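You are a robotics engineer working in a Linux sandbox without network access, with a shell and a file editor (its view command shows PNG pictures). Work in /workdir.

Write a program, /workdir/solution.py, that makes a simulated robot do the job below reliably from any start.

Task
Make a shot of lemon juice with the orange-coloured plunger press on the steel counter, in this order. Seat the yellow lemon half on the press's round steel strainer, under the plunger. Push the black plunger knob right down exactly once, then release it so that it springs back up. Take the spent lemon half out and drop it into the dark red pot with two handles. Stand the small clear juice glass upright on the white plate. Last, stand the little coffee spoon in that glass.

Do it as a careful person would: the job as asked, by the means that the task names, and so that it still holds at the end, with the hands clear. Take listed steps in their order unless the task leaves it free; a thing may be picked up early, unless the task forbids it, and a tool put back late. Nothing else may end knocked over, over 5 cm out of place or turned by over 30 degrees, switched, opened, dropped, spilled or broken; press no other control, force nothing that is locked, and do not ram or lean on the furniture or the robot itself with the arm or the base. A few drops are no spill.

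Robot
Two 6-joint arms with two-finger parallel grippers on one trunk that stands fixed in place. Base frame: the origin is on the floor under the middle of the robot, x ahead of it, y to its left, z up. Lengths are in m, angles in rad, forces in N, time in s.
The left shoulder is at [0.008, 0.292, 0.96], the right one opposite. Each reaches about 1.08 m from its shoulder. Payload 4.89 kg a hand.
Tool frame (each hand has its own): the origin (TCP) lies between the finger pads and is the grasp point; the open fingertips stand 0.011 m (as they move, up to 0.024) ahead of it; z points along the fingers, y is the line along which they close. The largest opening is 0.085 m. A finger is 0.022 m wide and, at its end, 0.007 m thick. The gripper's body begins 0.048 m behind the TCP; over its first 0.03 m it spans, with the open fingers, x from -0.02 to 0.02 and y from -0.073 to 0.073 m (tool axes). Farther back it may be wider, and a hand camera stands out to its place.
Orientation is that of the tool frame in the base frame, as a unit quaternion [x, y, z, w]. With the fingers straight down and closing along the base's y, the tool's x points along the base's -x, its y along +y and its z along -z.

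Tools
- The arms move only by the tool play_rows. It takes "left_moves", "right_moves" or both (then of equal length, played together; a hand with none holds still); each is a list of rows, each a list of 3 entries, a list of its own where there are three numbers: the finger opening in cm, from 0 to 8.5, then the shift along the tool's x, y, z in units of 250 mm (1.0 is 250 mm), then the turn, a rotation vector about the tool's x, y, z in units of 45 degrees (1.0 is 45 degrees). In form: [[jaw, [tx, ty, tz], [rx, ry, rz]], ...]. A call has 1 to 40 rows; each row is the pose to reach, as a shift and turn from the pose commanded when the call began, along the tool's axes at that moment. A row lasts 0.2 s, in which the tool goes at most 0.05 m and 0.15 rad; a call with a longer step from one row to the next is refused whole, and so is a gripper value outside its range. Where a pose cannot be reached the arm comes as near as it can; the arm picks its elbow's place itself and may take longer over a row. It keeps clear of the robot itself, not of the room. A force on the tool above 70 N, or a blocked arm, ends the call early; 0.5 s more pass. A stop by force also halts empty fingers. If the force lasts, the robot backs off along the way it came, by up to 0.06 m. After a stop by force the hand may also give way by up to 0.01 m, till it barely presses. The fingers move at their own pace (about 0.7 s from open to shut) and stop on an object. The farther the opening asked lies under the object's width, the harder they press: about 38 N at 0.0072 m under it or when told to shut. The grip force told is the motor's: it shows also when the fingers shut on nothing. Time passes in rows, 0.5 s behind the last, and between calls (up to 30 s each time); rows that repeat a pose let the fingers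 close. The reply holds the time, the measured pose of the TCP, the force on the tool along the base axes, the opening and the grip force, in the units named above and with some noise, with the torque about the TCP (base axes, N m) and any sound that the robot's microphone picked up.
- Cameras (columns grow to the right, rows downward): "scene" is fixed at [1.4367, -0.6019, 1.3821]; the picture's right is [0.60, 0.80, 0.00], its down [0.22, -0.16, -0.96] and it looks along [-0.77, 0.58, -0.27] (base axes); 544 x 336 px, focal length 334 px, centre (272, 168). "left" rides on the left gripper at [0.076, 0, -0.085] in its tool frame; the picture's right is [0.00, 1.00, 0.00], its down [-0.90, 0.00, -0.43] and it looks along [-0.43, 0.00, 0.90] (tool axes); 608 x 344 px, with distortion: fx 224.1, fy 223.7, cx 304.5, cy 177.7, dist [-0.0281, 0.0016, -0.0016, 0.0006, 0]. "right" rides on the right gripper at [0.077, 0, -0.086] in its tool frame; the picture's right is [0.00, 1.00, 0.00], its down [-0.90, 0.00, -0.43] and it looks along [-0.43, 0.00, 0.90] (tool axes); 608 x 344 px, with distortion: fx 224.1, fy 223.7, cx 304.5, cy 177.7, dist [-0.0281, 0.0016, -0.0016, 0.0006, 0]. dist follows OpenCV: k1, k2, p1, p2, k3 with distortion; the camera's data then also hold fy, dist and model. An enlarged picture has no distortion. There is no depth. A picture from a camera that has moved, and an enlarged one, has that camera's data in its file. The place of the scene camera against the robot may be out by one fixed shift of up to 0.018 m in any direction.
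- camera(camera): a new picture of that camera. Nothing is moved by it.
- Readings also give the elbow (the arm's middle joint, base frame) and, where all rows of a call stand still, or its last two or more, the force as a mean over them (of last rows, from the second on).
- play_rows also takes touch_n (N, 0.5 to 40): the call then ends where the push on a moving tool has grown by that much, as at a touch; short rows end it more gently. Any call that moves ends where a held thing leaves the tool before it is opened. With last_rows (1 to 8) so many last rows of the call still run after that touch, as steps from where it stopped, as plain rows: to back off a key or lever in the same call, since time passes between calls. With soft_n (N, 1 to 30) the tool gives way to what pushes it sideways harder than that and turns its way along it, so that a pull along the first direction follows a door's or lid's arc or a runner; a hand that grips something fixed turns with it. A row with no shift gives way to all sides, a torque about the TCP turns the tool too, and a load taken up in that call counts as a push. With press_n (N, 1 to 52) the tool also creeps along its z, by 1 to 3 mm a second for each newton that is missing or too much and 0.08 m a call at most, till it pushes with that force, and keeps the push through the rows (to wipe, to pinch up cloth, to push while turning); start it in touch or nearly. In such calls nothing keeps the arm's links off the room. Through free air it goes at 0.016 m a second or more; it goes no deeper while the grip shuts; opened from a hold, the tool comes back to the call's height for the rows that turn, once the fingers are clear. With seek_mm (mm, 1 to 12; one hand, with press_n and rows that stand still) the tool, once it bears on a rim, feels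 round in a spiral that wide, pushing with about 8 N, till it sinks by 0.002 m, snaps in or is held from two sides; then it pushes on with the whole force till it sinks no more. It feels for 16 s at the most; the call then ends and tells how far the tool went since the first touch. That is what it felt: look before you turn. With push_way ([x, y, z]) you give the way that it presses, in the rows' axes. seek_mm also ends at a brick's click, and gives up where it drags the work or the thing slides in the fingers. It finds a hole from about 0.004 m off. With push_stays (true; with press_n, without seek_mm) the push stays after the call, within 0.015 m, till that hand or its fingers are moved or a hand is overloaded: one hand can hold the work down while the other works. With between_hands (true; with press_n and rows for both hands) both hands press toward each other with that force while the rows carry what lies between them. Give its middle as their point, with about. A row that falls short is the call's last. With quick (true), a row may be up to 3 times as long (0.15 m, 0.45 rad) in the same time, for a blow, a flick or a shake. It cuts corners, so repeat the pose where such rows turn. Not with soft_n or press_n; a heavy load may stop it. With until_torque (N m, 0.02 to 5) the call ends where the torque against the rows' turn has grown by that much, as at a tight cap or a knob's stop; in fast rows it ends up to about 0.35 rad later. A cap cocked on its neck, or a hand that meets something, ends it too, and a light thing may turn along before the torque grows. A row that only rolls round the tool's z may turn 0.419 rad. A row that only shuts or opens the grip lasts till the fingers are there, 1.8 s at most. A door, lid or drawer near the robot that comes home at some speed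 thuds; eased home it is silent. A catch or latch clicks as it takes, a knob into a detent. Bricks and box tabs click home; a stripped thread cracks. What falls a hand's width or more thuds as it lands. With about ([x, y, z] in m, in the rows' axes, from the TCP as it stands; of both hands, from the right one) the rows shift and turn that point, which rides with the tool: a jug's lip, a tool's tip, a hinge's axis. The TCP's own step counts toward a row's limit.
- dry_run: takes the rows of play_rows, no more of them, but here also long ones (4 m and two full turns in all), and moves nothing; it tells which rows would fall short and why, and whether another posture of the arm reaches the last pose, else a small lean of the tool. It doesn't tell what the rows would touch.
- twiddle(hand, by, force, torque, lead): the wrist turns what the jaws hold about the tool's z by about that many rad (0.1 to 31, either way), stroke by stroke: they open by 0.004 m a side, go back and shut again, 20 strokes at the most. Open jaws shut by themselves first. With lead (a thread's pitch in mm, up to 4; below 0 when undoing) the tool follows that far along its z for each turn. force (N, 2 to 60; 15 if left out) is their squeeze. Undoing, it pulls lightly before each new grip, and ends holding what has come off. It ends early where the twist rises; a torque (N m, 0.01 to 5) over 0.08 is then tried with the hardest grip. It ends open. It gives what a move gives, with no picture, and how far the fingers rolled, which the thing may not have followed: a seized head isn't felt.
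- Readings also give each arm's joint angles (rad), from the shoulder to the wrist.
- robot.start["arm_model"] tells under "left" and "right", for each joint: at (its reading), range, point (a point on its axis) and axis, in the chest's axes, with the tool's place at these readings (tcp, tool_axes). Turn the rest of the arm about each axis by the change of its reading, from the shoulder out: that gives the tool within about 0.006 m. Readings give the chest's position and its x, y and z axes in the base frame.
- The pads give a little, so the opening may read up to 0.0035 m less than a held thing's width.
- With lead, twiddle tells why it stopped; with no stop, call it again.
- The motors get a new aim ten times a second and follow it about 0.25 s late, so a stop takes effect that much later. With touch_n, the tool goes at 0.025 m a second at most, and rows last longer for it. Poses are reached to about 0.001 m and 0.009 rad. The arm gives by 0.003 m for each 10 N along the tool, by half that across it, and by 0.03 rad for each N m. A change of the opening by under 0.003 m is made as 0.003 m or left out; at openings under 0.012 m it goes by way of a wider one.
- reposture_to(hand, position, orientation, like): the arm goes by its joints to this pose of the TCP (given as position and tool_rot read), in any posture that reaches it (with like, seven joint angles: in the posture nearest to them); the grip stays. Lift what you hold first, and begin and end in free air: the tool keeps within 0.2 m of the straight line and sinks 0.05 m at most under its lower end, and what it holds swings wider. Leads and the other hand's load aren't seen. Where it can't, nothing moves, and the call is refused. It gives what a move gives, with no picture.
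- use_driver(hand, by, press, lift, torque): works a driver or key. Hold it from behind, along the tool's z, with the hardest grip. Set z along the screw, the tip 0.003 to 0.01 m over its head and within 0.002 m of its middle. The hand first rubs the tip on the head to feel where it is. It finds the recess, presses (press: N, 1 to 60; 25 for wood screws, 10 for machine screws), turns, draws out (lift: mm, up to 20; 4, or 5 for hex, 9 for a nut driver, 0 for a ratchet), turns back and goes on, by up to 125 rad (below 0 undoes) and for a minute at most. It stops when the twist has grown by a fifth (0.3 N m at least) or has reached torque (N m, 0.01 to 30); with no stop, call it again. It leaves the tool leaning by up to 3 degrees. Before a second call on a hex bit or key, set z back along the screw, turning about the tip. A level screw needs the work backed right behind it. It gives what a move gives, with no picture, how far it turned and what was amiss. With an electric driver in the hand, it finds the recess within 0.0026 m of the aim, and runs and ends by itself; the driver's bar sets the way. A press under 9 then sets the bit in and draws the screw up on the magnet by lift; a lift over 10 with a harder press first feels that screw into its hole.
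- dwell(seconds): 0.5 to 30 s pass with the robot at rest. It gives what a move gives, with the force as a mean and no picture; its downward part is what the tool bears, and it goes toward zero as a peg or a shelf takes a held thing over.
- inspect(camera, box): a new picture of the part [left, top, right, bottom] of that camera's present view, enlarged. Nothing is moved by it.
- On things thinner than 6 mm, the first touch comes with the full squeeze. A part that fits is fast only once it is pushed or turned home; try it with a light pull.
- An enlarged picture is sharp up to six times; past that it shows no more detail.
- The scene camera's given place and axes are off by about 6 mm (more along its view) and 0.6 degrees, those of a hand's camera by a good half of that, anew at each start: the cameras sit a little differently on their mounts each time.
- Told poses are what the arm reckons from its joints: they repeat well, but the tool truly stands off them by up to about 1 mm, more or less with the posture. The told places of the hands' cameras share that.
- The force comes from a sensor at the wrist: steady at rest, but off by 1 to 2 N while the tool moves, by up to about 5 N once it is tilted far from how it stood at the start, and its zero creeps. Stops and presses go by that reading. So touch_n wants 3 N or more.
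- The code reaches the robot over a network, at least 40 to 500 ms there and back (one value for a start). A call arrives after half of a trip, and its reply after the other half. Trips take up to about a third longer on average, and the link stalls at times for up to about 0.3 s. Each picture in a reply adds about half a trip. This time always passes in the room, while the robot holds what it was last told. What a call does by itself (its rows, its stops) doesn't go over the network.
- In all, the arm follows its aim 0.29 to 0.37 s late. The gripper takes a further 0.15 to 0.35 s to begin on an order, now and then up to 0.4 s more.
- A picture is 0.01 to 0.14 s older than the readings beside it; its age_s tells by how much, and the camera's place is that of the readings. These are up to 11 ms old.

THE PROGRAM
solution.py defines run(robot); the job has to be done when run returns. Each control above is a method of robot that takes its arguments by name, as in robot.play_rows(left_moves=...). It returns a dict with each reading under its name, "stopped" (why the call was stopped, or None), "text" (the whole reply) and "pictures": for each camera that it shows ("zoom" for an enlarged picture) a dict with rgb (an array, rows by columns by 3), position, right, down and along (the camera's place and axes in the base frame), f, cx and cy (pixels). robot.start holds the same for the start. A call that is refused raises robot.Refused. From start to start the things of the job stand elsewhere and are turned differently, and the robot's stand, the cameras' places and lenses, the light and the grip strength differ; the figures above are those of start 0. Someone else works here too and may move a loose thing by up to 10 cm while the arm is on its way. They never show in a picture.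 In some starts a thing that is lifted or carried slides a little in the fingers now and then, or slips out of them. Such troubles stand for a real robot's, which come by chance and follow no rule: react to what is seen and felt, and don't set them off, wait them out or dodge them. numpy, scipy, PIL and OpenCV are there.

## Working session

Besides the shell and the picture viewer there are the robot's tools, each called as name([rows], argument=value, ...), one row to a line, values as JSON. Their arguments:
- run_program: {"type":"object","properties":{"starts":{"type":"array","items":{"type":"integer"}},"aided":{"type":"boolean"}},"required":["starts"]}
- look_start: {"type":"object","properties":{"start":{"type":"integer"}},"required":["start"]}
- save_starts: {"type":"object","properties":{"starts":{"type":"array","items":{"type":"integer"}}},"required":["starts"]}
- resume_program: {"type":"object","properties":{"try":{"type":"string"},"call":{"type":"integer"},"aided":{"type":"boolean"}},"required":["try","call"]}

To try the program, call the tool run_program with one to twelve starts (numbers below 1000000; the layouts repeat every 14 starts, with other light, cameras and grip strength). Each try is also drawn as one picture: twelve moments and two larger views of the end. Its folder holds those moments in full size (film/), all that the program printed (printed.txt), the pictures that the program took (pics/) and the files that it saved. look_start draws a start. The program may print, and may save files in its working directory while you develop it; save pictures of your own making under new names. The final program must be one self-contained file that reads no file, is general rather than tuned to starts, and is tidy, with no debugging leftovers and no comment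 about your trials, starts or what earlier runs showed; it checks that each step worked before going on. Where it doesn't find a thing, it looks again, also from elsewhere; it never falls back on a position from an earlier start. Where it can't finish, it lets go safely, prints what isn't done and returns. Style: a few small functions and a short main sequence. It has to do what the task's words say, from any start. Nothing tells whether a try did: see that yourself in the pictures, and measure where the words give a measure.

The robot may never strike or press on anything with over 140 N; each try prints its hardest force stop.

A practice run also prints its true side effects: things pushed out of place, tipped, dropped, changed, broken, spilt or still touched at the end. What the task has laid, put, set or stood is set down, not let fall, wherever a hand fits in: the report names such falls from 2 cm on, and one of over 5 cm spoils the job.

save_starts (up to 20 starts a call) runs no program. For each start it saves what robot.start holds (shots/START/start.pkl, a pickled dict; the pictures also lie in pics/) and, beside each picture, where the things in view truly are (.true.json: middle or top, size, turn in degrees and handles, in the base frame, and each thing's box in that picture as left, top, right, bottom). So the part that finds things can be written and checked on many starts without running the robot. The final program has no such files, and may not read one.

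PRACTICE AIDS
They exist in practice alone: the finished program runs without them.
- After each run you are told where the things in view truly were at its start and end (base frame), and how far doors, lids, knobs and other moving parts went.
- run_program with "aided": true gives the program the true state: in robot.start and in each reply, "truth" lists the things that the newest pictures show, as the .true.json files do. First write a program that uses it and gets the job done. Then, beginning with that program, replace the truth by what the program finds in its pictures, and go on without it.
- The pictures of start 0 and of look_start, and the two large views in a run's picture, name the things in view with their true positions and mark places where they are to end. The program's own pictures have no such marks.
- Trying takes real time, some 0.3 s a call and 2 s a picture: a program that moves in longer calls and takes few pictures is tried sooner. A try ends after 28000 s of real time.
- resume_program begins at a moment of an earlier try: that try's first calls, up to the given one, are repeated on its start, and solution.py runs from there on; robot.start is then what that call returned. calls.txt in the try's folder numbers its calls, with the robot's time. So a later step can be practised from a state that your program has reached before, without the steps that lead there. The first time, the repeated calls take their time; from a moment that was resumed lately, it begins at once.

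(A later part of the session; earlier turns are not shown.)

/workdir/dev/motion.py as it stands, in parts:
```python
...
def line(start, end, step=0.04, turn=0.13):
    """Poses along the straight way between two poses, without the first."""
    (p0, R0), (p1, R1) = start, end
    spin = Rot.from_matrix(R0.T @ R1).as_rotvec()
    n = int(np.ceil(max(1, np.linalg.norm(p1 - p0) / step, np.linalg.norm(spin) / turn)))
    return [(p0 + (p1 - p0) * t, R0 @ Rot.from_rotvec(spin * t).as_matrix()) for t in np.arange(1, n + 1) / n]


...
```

View /tmp/a.png

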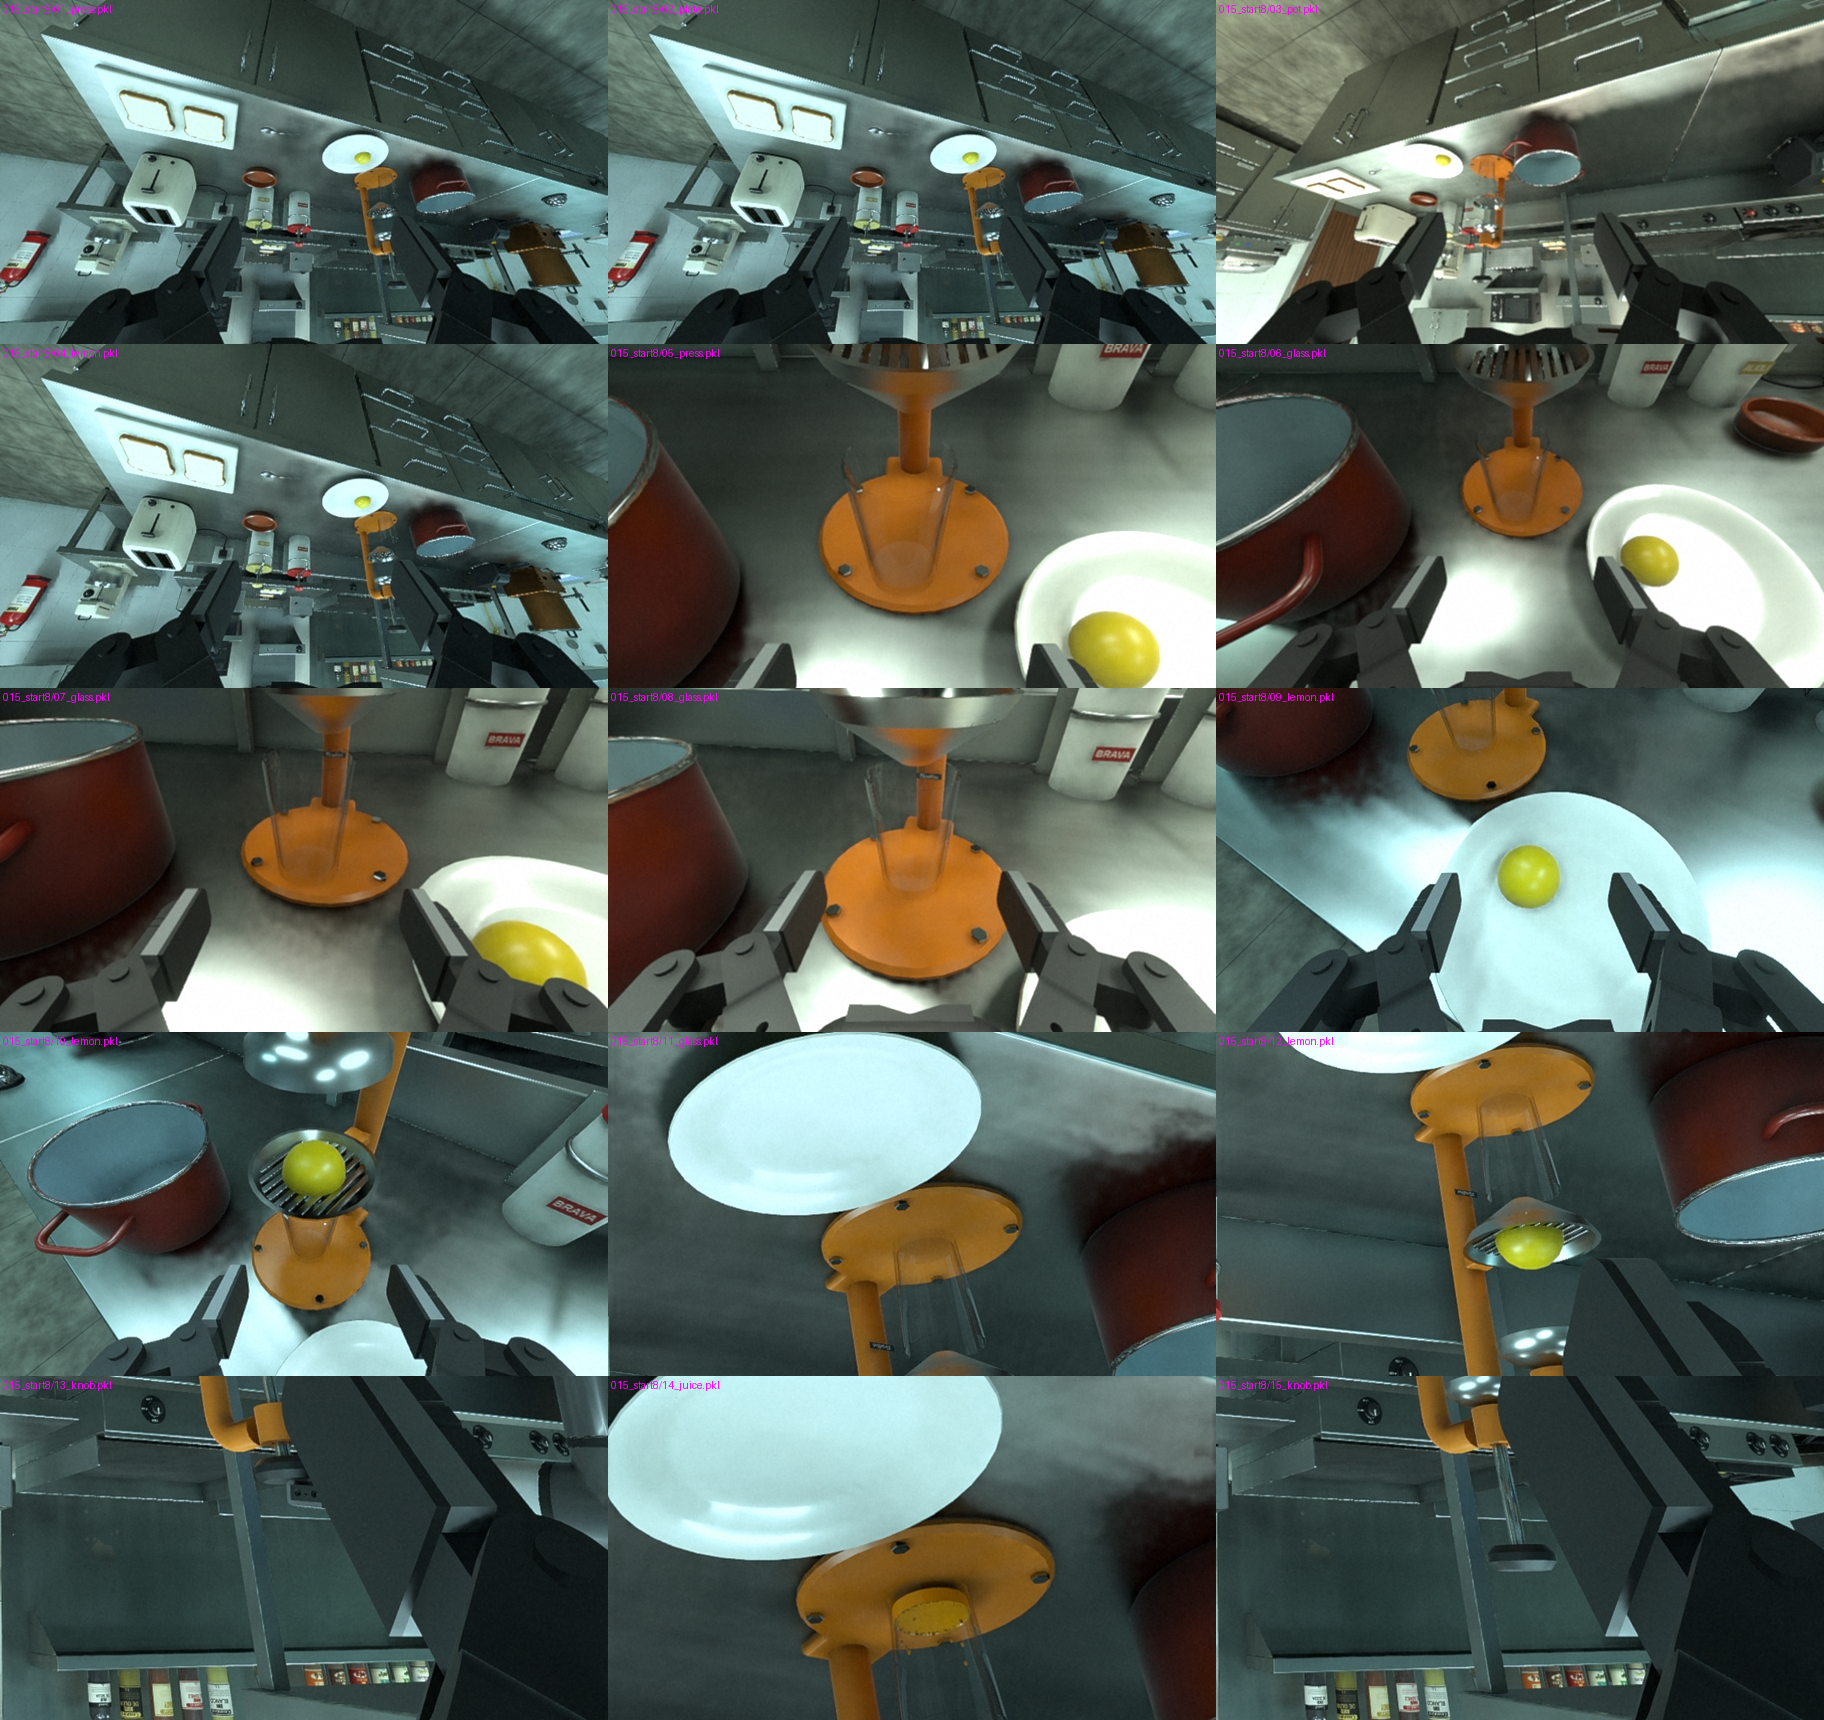

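View /tmp/b.png

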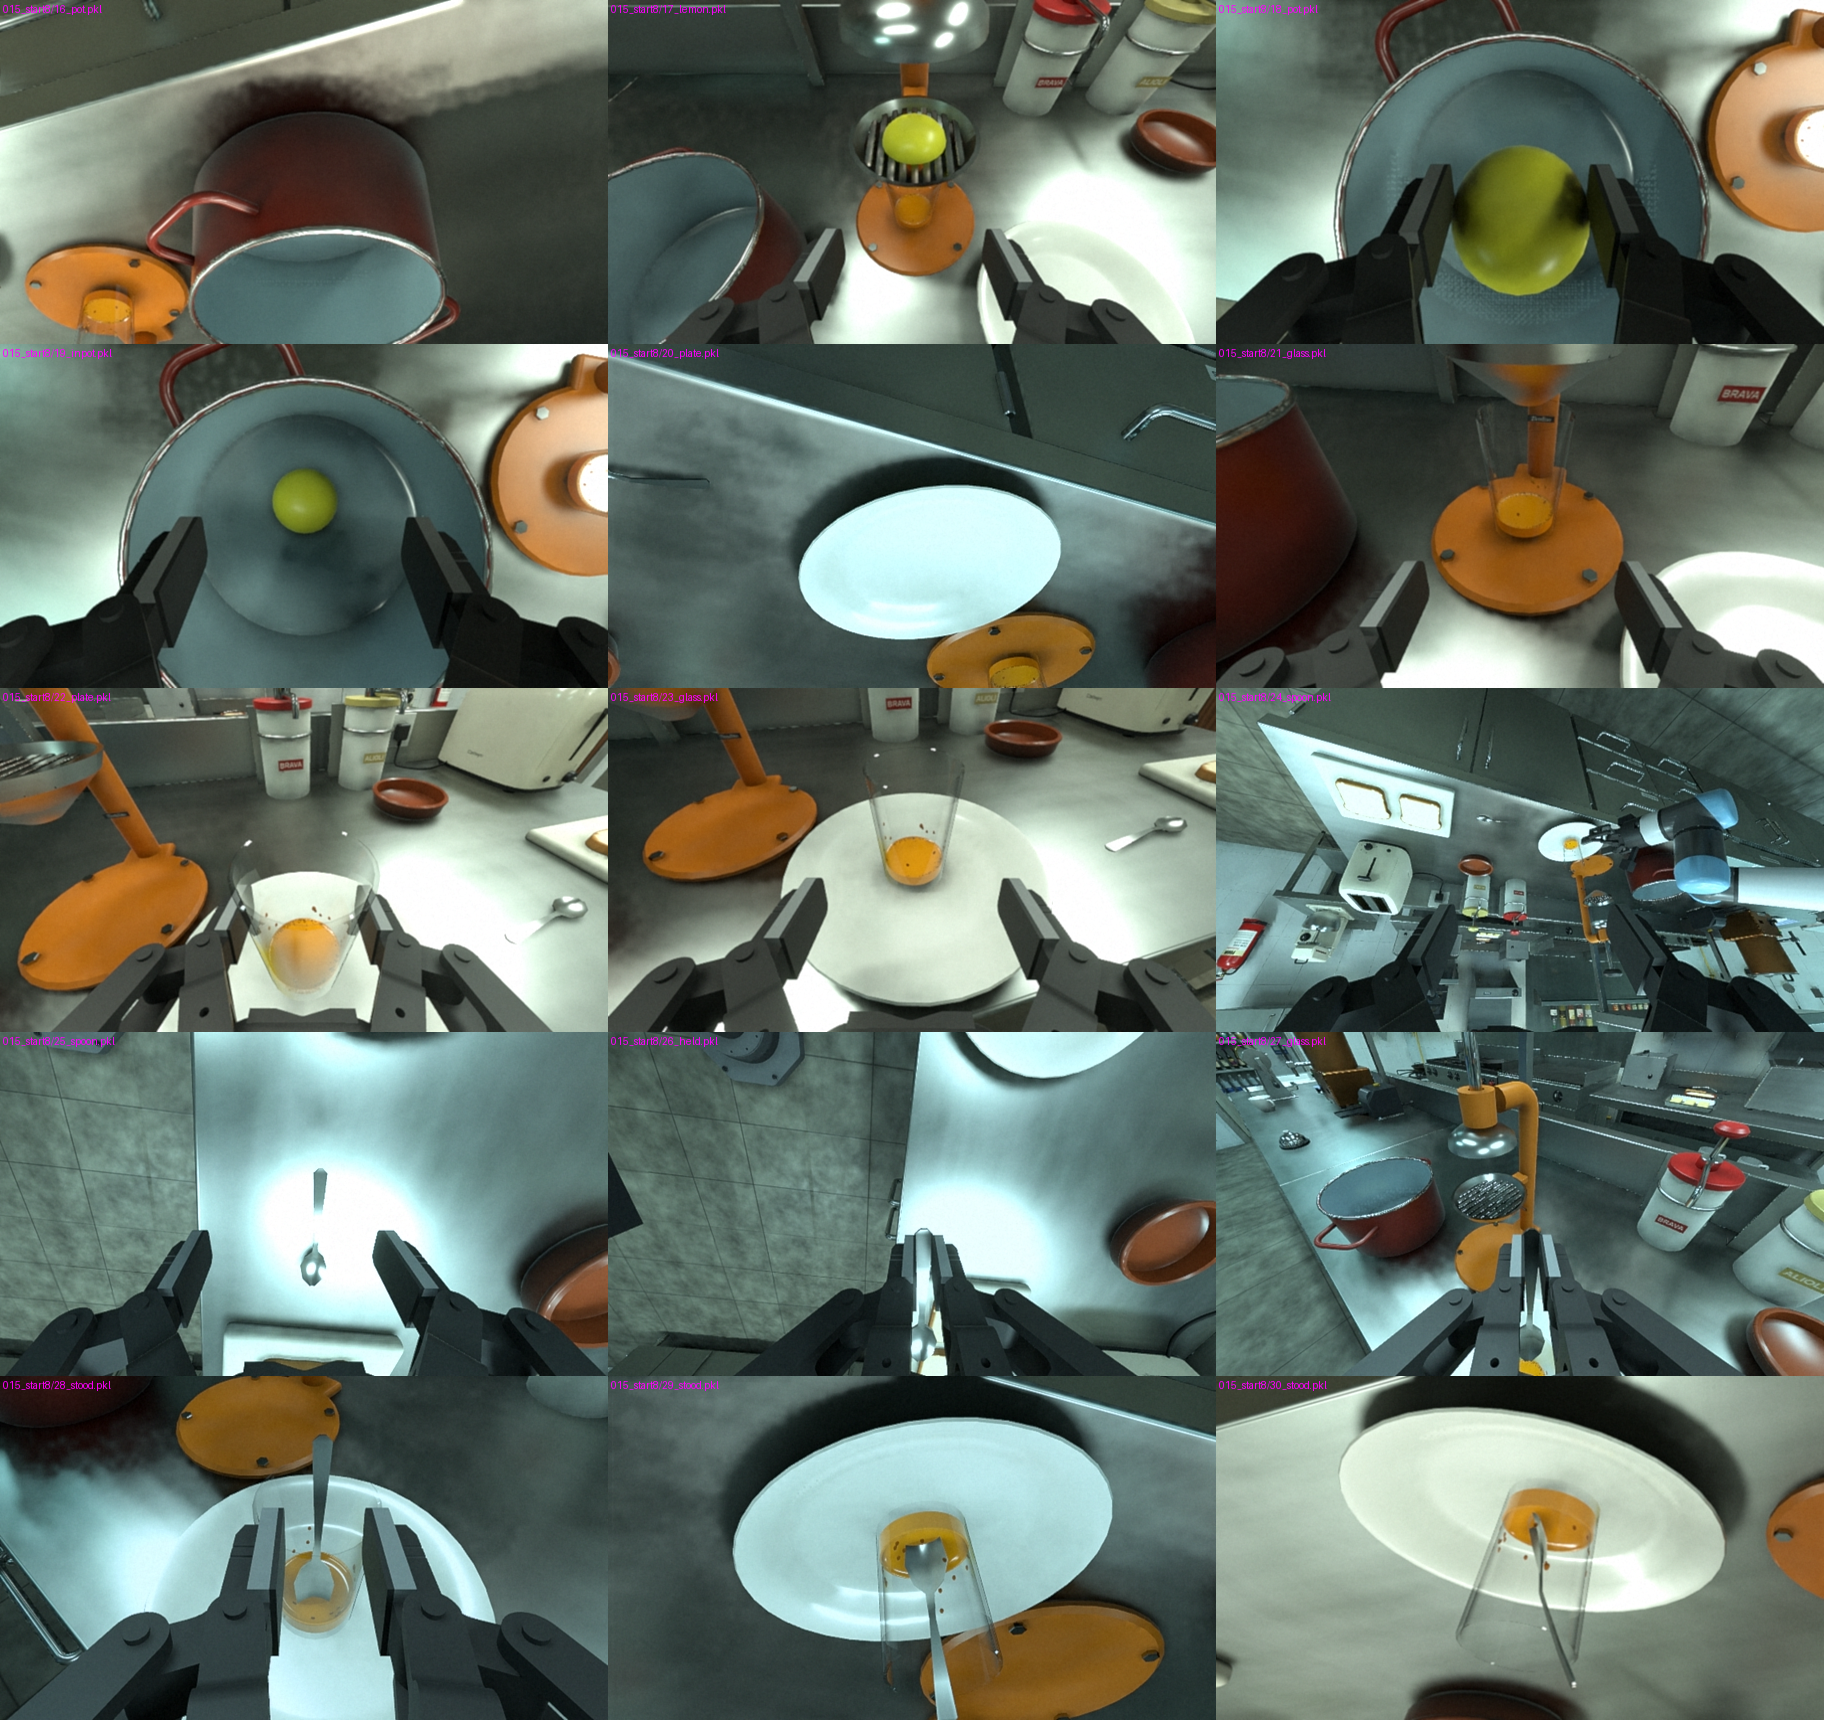

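```bash
cd /workdir && cat > dev/ds.py <<'EOF'
import pickle, glob, numpy as np, cv2
NAMES = {'press': 'citrus press strainer', 'pot': 'enamel pot', 'plate': 'serving platter', 'lemon': 'lemon half',
         'glass': 'small glass', 'spoon': 'coffee spoon'}
def load(f):
    d = pickle.load(open(f, 'rb')); d['file'] = f
    P = {}
    for n, full in NAMES.items():
        t = d['truth'].get(full)
        if t is None: continue
        if n == 'press': P[n] = np.array([*t['top'][:2], 0.892])
        elif n == 'spoon': P[n] = np.array([*t['centre'][:2], t['foot_top_z'][0], np.radians(t['yaw'])])
        else: P[n] = np.array([*t['centre'][:2], t['foot_top_z'][0]])
    d['P'] = P
    return d
def proj(pic, pts):
    A = np.array([pic['right'], pic['down'], pic['along']])
    s = (np.asarray(pts) - pic['position']) @ A.T
    return np.array([pic['cx'], pic['cy']]) + pic['f'] * s[..., :2] / s[..., 2:]
def ring(c, r, z, n=48):
    a = np.arange(n) * 2 * np.pi / n
    return np.c_[c[0] + r * np.cos(a), c[1] + r * np.sin(a), np.full(n, z)]
def overlay(d, k=2):
    im = cv2.resize(d['pic']['rgb'], None, fx=k, fy=k, interpolation=cv2.INTER_CUBIC); P = d['P']
    rs = []
    if 'press' in P: rs += [ring(P['press'], .087, .892), ring(P['press'], .087, .88), ring(P['press'], .058, 1.04)]
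    if 'plate' in P: rs += [ring(P['plate'], .107, .908)]
    if 'pot' in P: rs += [ring(P['pot'], .1, 1.0)]
    if 'lemon' in P: rs += [ring(P['lemon'], .029, P['lemon'][2])]
    if 'glass' in P: rs += [ring(P['glass'], .027, P['glass'][2], 24), ring(P['glass'], .033, P['glass'][2] + .1, 24)]
    for r in rs:
        for u, v in proj(d['pic'], r) * k:
            if abs(u) < 5000 and abs(v) < 5000: cv2.circle(im, (int(u), int(v)), 1, (255, 0, 255), -1)
    return im
EOF
python - <<'EOF'
import sys; sys.path.insert(0,'dev')
from ds import *
from PIL import Image
fs=['runs/015_start8/05_press.pkl','runs/015_start8/08_glass.pkl','runs/015_start0/05_press.pkl','runs/015_start0/07_glass.pkl','runs/015_start1/05_press.pkl','runs/015_start1/09_glass.pkl']
ims=[cv2.resize(overlay(load(f),3),(1000,566),interpolation=cv2.INTER_AREA) for f in fs]
Image.fromarray(np.vstack([np.hstack(ims[i:i+2]) for i in (0,2,4)])).save('/tmp/a.png')
d=load(fs[0]); print({k:(v if k!='rgb' else v.shape) for k,v in d['pic'].items()})
EOF
```

```text
{'position': array([0.7687, 0.089 , 1.105 ]), 'right': array([ 2.5e-03, -1.0e+00,  3.0e-04]), 'down': array([-0.822 , -0.0021, -0.5694]), 'along': array([ 0.5694,  0.0011, -0.8221]), 'f': 327.3, 'cx': 305.3, 'cy': 243.3, 'age_s': 0.02, 'rgb': (346, 608, 3)}
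```

View /tmp/a.png

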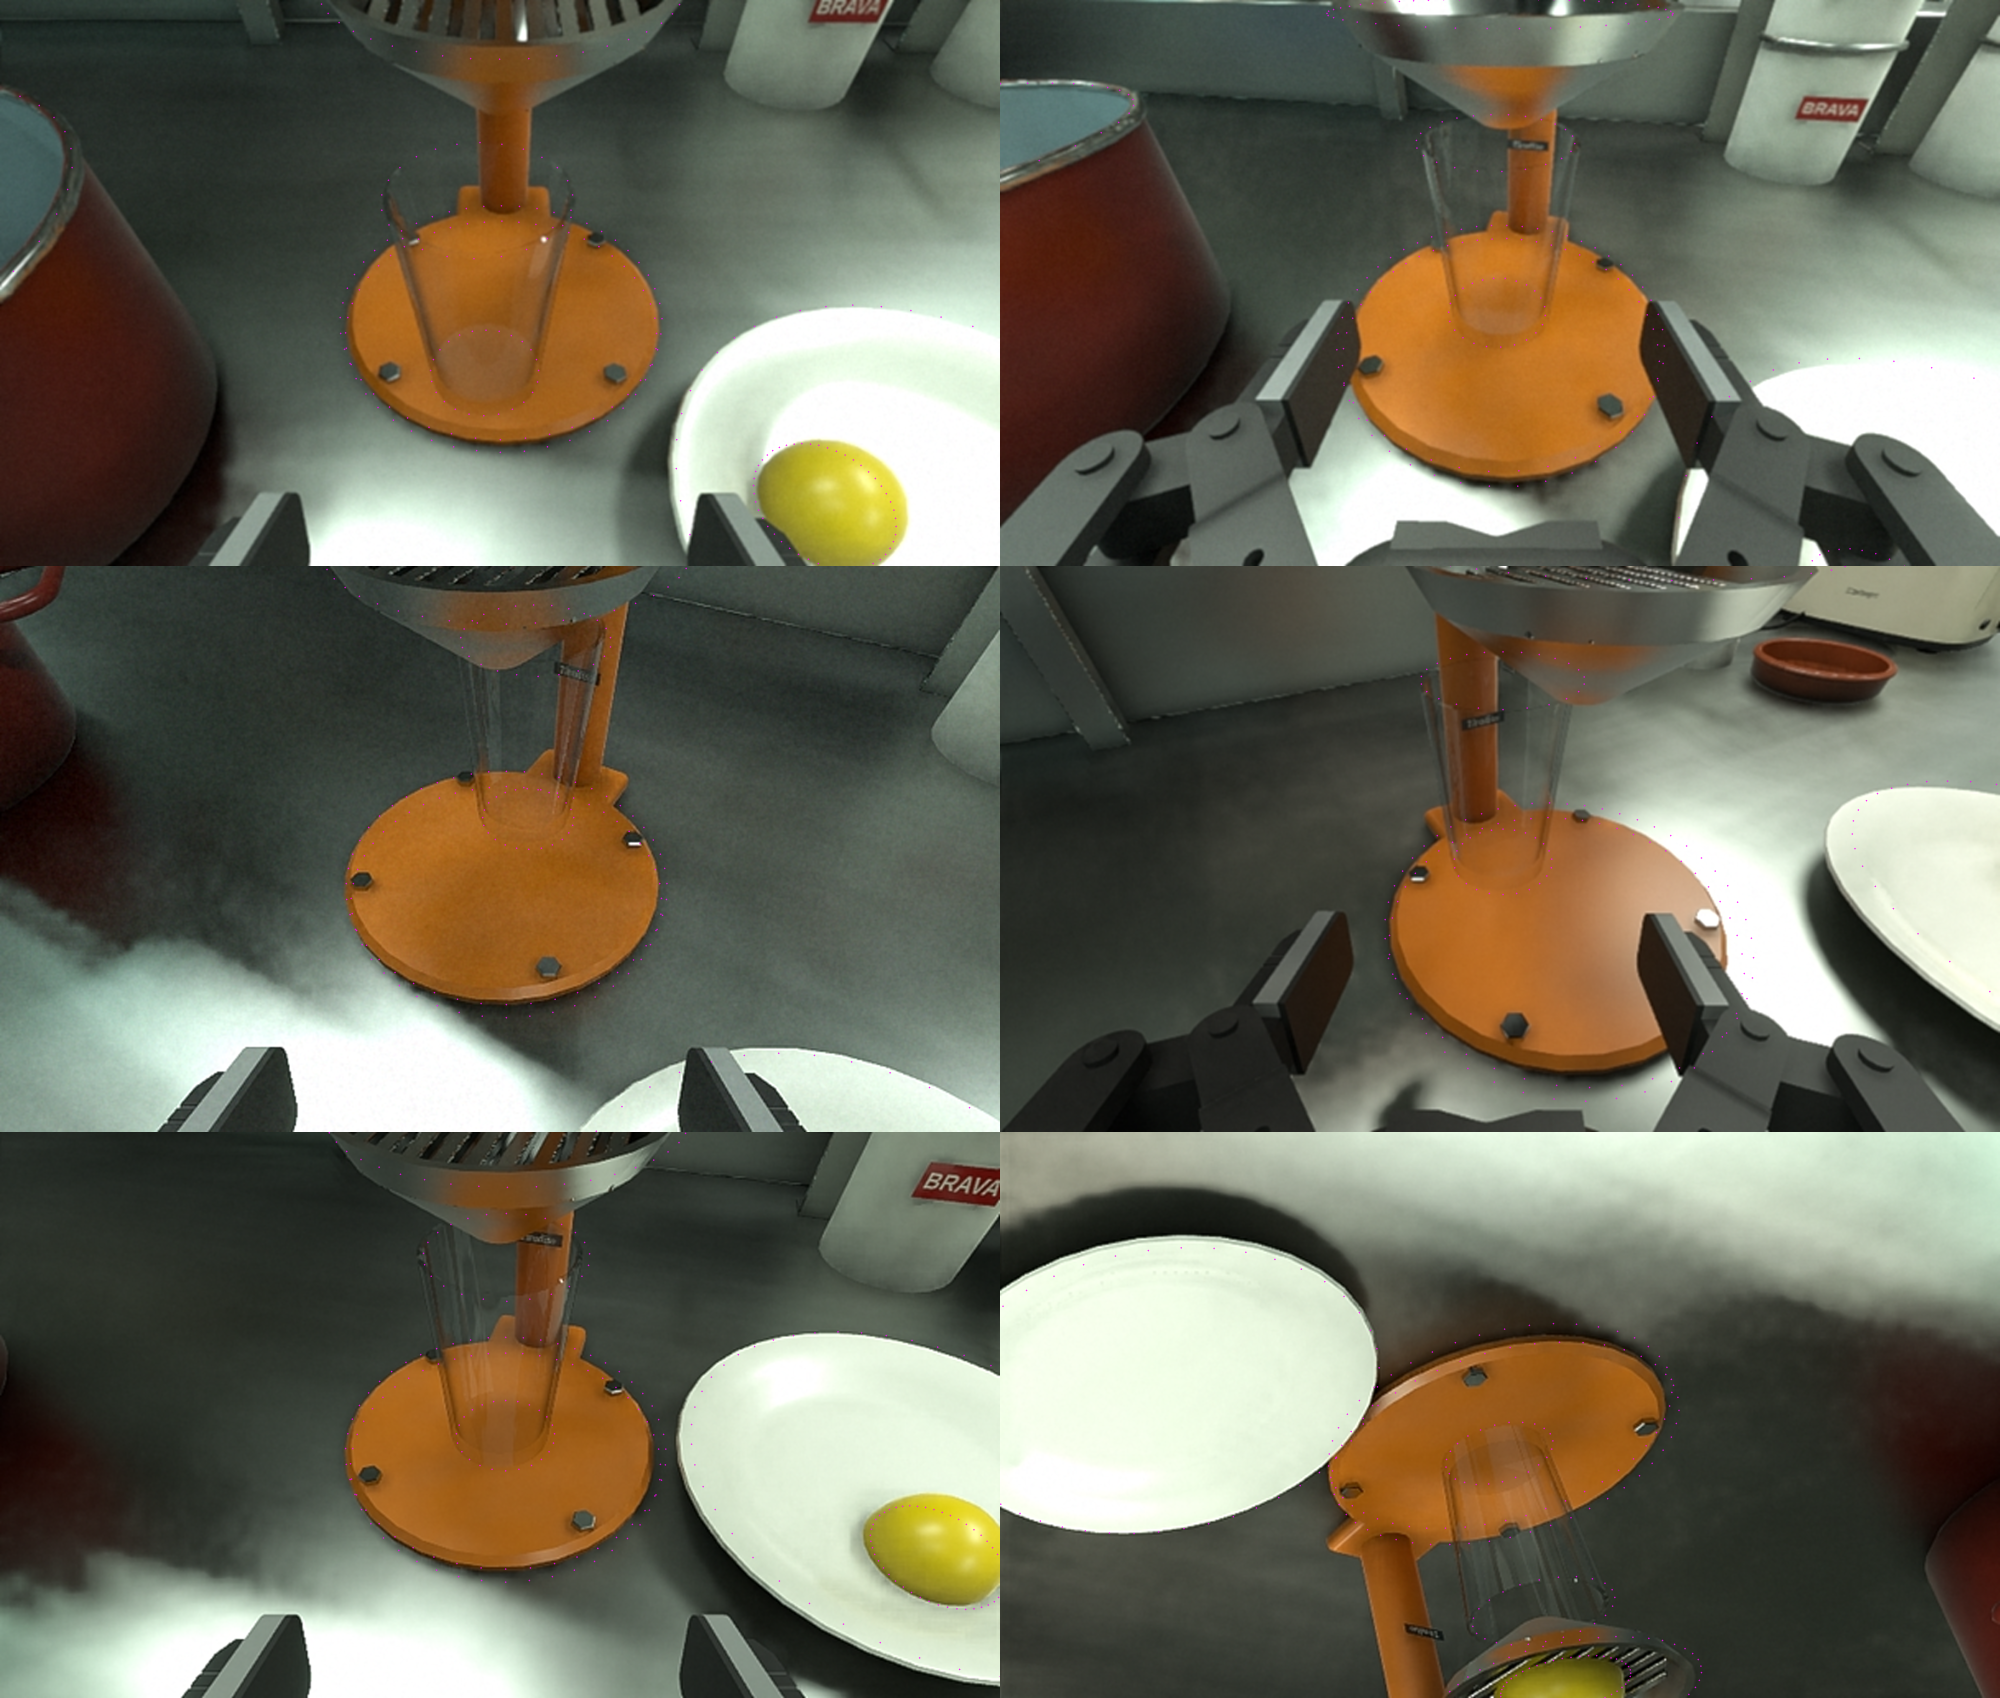

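```bash
cd /workdir && python - <<'EOF'
import pickle, numpy as np, cv2
from PIL import Image
from scipy.spatial.transform import Rotation as Rot
ims=[]
for i in range(14):
    s=pickle.load(open(f'shots/{i}/start.pkl','rb'))
    for side in ('right','left'):
        p=s['pictures'][side]
        R=Rot.from_quat(s[side+'_tool_rot']).as_matrix()
        eye=R.T@(np.array(p['position'])-s[side+'_position'])
        print(i,side,eye.round(4),(R.T@p['along']).round(4),(R.T@p['right']).round(4),p['f'],p['cx'],p['cy'],p.get('fy'),s[side+'_gripper_width'],np.round(s[side+'_position'],2))
        if i<6: ims.append(p['rgb'])
Image.fromarray(np.vstack([np.hstack(ims[i:i+3]) for i in (0,3,6,9)])).save('/tmp/a.png')
EOF
```

```text
0 right [ 0.0769  0.0009 -0.0867] [-4.302e-01  7.000e-04  9.028e-01] [ 4.e-04  1.e+00 -5.e-04] 224.1 304.5 177.7 223.7 0.0853 [ 0.37 -0.12  1.38]
0 left [ 0.0768 -0.0009 -0.0856] [-4.309e-01  9.000e-04  9.024e-01] [ 4.e-04  1.e+00 -8.e-04] 224.1 304.5 177.7 223.7 0.0853 [0.36 0.15 1.34]
1 right [ 0.0772  0.0002 -0.0866] [-0.4309  0.0013  0.9024] [ 1.2e-03  1.0e+00 -8.0e-04] 224.1 304.5 177.7 223.7 0.0851 [ 0.35 -0.16  1.38]
1 left [ 0.0764 -0.0007 -0.0866] [-0.4317  0.0012  0.902 ] [ 2.4e-03  1.0e+00 -2.0e-04] 224.1 304.5 177.7 223.7 0.0851 [0.36 0.14 1.34]
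2 right [ 0.076  -0.0001 -0.0864] [-4.318e-01 -1.000e-04  9.020e-01] [-2.e-04  1.e+00 -1.e-04] 224.1 304.5 177.7 223.7 0.0853 [ 0.35 -0.17  1.34]
2 left [ 0.0778  0.0007 -0.087 ] [-4.316e-01  5.000e-04  9.021e-01] [ 1.e-04  1.e+00 -5.e-04] 224.1 304.5 177.7 223.7 0.0853 [0.38 0.08 1.34]
3 right [ 0.0784  0.0007 -0.0862] [-4.290e-01 -6.000e-04  9.033e-01] [-2.e-04  1.e+00  5.e-04] 224.1 304.5 177.7 223.7 0.0853 [ 0.35 -0.17  1.37]
3 left [ 0.0767 -0.0013 -0.0868] [-4.299e-01 -6.000e-04  9.029e-01] [1.e-04 1.e+00 7.e-04] 224.1 304.5 177.7 223.7 0.0853 [0.38 0.08 1.34]
4 right [ 0.0768 -0.0007 -0.0864] [-4.302e-01  7.000e-04  9.027e-01] [0.0015 1.     0.    ] 224.1 304.5 177.7 223.7 0.0851 [ 0.38 -0.08  1.34]
4 left [ 0.0763  0.0009 -0.0867] [-4.300e-01 -4.000e-04  9.029e-01] [1.2e-03 1.0e+00 9.0e-04] 224.1 304.5 177.7 223.7 0.0851 [0.35 0.17 1.34]
5 right [ 0.0772 -0.0006 -0.0865] [-0.4299  0.001   0.9029] [ 6.e-04  1.e+00 -8.e-04] 224.1 304.5 177.7 223.7 0.0853 [ 0.34 -0.19  1.34]
5 left [ 0.0762  0.0012 -0.0869] [-4.294e-01  3.000e-04  9.031e-01] [-4.e-04  1.e+00 -5.e-04] 224.1 304.5 177.7 223.7 0.0853 [0.37 0.1  1.39]
6 right [ 0.076  -0.0003 -0.0868] [-0.4304  0.      0.9026] [-7.e-04  1.e+00 -4.e-04] 224.1 304.5 177.7 223.7 0.0851 [ 0.32 -0.23  1.39]
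6 left [ 0.0774  0.0012 -0.0868] [-4.316e-01  8.000e-04  9.021e-01] [-2.e-04  1.e+00 -1.e-03] 224.1 304.5 177.7 223.7 0.0851 [0.38 0.08 1.34]
7 right [ 0.0769  0.0006 -0.0865] [-4.310e-01  5.000e-04  9.023e-01] [ 9.e-04  1.e+00 -1.e-04] 224.1 304.5 177.7 223.7 0.0853 [ 0.31 -0.23  1.4 ]
7 left [ 0.0775 -0.0006 -0.0868] [-4.305e-01  5.000e-04  9.027e-01] [ 8.e-04  1.e+00 -2.e-04] 224.1 304.5 177.7 223.7 0.0853 [0.37 0.1  1.34]
8 right [ 0.0777 -0.0001 -0.0865] [-4.296e-01 -2.000e-04  9.030e-01] [-8.e-04  1.e+00 -1.e-04] 224.1 304.5 177.7 223.7 0.0851 [ 0.36 -0.15  1.34]
8 left [ 0.0759 -0.0005 -0.0869] [-4.305e-01 -6.000e-04  9.026e-01] [0.001  1.     0.0012] 224.1 304.5 177.7 223.7 0.0851 [0.36 0.15 1.34]
9 right [ 0.0771  0.0001 -0.0864] [-4.307e-01  7.000e-04  9.025e-01] [-3.e-04  1.e+00 -9.e-04] 224.1 304.5 177.7 223.7 0.0852 [ 0.34 -0.18  1.34]
9 left [ 0.0765 -0.0009 -0.0868] [-4.312e-01  7.000e-04  9.022e-01] [-4.e-04  1.e+00 -1.e-03] 224.1 304.5 177.7 223.7 0.0852 [0.37 0.1  1.34]
10 right [ 0.0769 -0.0007 -0.0864] [-4.308e-01 -5.000e-04  9.024e-01] [-5.e-04  1.e+00  3.e-04] 224.1 304.5 177.7 223.7 0.0852 [ 0.34 -0.19  1.34]
10 left [ 0.0762  0.0008 -0.0868] [-0.4305  0.      0.9026] [-1.6e-03  1.0e+00 -7.0e-04] 224.1 304.5 177.7 223.7 0.0852 [0.37 0.11 1.34]
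11 right [ 0.0765 -0.0005 -0.0864] [-4.314e-01 -2.000e-04  9.021e-01] [4.e-04 1.e+00 4.e-04] 224.1 304.5 177.7 223.7 0.0851 [ 0.36 -0.14  1.39]
11 left [ 0.0764  0.0011 -0.0866] [-4.322e-01  9.000e-04  9.017e-01] [ 1.5e-03  1.0e+00 -3.0e-04] 224.1 304.5 177.7 223.7 0.0851 [0.35 0.16 1.34]
12 right [ 0.0774  0.     -0.0865] [-0.4291 -0.0011  0.9033] [4.0e-04 1.0e+00 1.3e-03] 224.1 304.5 177.7 223.7 0.0851 [ 0.36 -0.14  1.36]
12 left [ 0.0763 -0.0008 -0.0866] [-4.292e-01 -4.000e-04  9.032e-01] [3.e-04 1.e+00 6.e-04] 224.1 304.5 177.7 223.7 0.0851 [0.36 0.15 1.34]
13 right [ 0.0763  0.0005 -0.0869] [-4.296e-01 -2.000e-04  9.030e-01] [-7.e-04  1.e+00 -1.e-04] 224.1 304.5 177.7 223.7 0.0852 [ 0.35 -0.17  1.34]
13 left [ 0.078  -0.0001 -0.0868] [-4.304e-01 -9.000e-04  9.026e-01] [-1.7e-03  1.0e+00  1.0e-04] 224.1 304.5 177.7 223.7 0.0852 [0.37 0.13 1.37]
```

View /tmp/a.png

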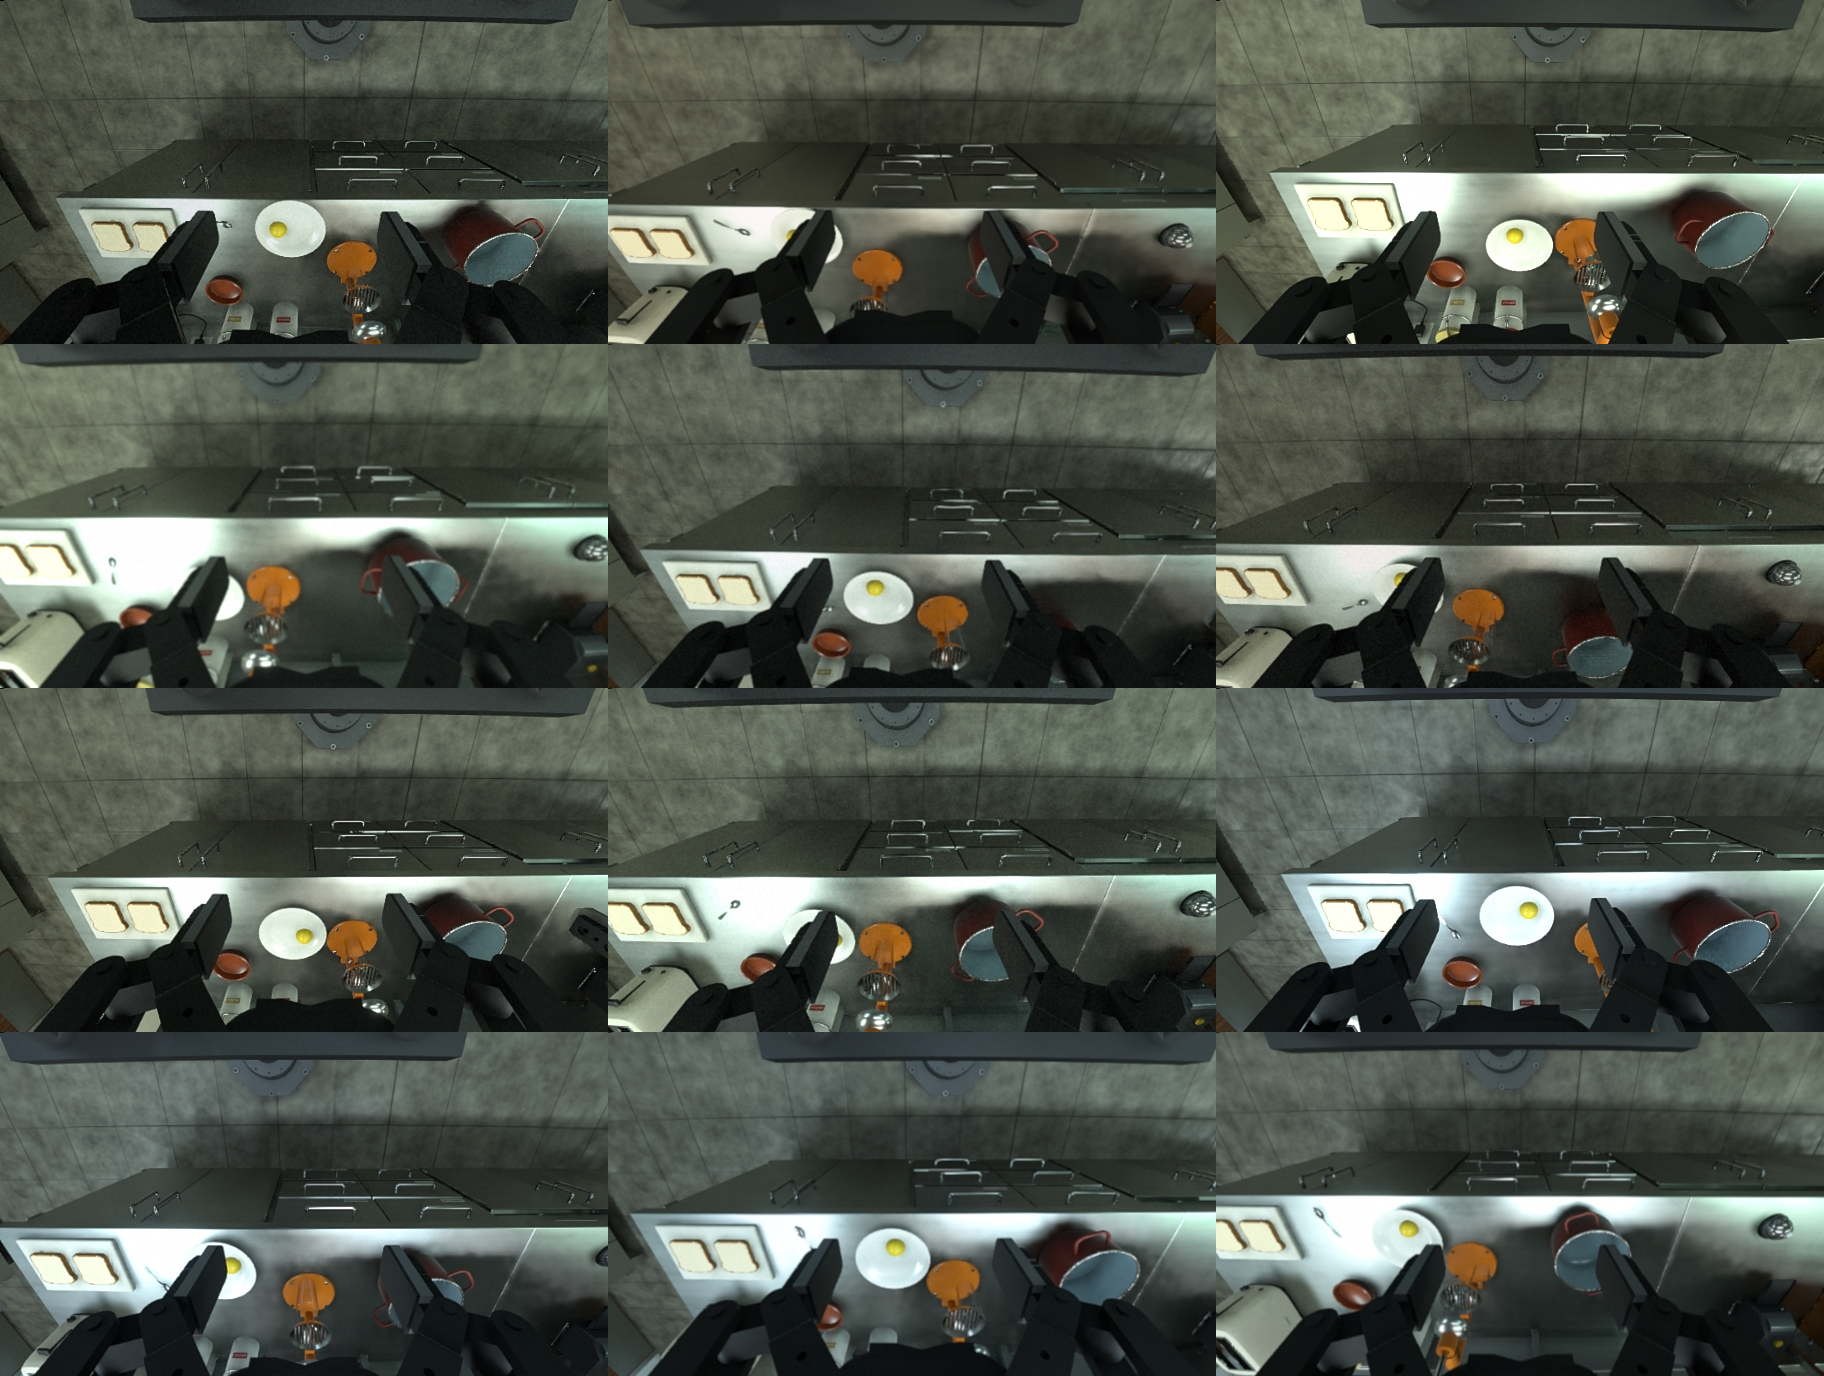

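```bash
cd /workdir && python - <<'EOF'
import sys; sys.path.insert(0,'dev')
from ds import *
from PIL import Image
for f in sorted(glob.glob('runs/015_start1/*.pkl'))[:14]:
    d=load(f); p=d['pic']; R=d['R']
    print(f,d['side'],(R.T@(p['position']-d['p'])).round(4),(R.T@p['along']).round(4),(R.T@p['right']).round(4),d['width'],p['f'],p['cx'],p['cy'],p['age_s'])
ims=[]
for f in ['runs/015_start8/08_glass.pkl','runs/015_start8/25_spoon.pkl','runs/015_start0/07_glass.pkl','runs/015_start1/23_spoon.pkl']:
    d=load(f); k=5
    im=cv2.resize(d['pic']['rgb'],None,fx=k,fy=k,interpolation=cv2.INTER_CUBIC)
    h=d['width']/2
    for s in (1,-1):
        c=np.array([[x,s*y,z] for x in (-.011,.011) for y in (h,h+.007) for z in (.011,-.027)])
        uv=proj(d['pic'],d['p']+c@d['R'].T)*k
        for a in range(8):
            for b in (1,2,4):
                if a<a^b: cv2.line(im,tuple(uv[a].astype(int)),tuple(uv[a^b].astype(int)),(255,0,255),1)
    u,v=(proj(d['pic'],d['p'])*k).astype(int)
    ims.append(cv2.resize((255*(im[v-200:v+500,u-900:u+900]/255.)**.6).astype(np.uint8),(1500,583)))
Image.fromarray(np.vstack(ims[:3])).save('/tmp/a.png')
EOF
```

```text
runs/015_start1/01_press.pkl right [ 0.0773  0.0004 -0.0866] [-0.4318  0.0012  0.9019] [ 1.2e-03  1.0e+00 -7.0e-04] 0.0851 208.9 305.5 176.4 0.121
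runs/015_start1/02_plate.pkl right [ 0.0773  0.0004 -0.0865] [-0.4319  0.0013  0.9019] [ 1.2e-03  1.0e+00 -8.0e-04] 0.0851 208.9 305.5 176.4 0.131
runs/015_start1/03_pot.pkl left [ 0.0758 -0.0004 -0.0863] [-0.4308  0.002   0.9024] [ 6.0e-04  1.0e+00 -1.9e-03] 0.0851 208.9 305.5 176.4 0.113
runs/015_start1/04_lemon.pkl right [ 0.0767  0.0008 -0.0873] [-0.4264 -0.0018  0.9045] [0.005  1.     0.0043] 0.0851 208.9 305.5 176.4 0.107
runs/015_start1/05_press.pkl right [ 0.0769 -0.0006 -0.0868] [-0.4294 -0.0016  0.9031] [0.0013 1.     0.0024] 0.0851 326.4 306.2 245.4 0.108
runs/015_start1/06_glass.pkl right [ 0.0769 -0.0006 -0.0868] [-0.4294 -0.0016  0.9031] [0.0013 1.     0.0024] 0.0851 208.9 305.5 176.4 0.117
runs/015_start1/07_lemon.pkl right [ 0.0765 -0.0004 -0.0868] [-4.288e-01  3.000e-04  9.034e-01] [7.e-04 1.e+00 0.e+00] 0.0744 242.5 305.4 143.6 0.122
runs/015_start1/08_lemon.pkl right [ 0.0769 -0.0006 -0.0867] [-0.43   -0.0023  0.9027] [0.0018 1.     0.0033] 0.074 229.0 307.2 193.3 0.113
runs/015_start1/09_glass.pkl right [ 0.0773  0.0002 -0.0862] [-0.4322 -0.0019  0.9018] [6.0e-04 1.0e+00 2.3e-03] 0.0851 789.4 -40.6 307.5 0.106
runs/015_start1/10_lemon.pkl right [ 0.0772  0.0005 -0.0863] [-0.4322 -0.0018  0.9017] [6.0e-04 1.0e+00 2.3e-03] 0.0851 699.0 -39.2 162.6 0.126
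runs/015_start1/11_knob.pkl right [ 0.0781  0.0011 -0.0876] [-0.4334 -0.0015  0.9012] [0.0012 1.0001 0.0022] 0.0851 538.8 -39.7 -87.1 0.131
runs/015_start1/12_juice.pkl right [ 0.0771  0.0005 -0.0866] [-0.4319 -0.0013  0.9019] [8.0e-04 1.0e+00 1.9e-03] 0.0851 1184.8 -209.1 374.1 0.128
runs/015_start1/13_knob.pkl right [ 0.077   0.0005 -0.0865] [-0.4319 -0.0014  0.9019] [8.e-04 1.e+00 2.e-03] 0.0851 538.8 -39.7 -87.1 0.138
runs/015_start1/14_pot.pkl left [ 0.0758 -0.0007 -0.0863] [-0.4312  0.0031  0.9022] [ 9.0e-04  1.0e+00 -2.8e-03] 0.0847 553.6 182.5 443.8 0.124
```

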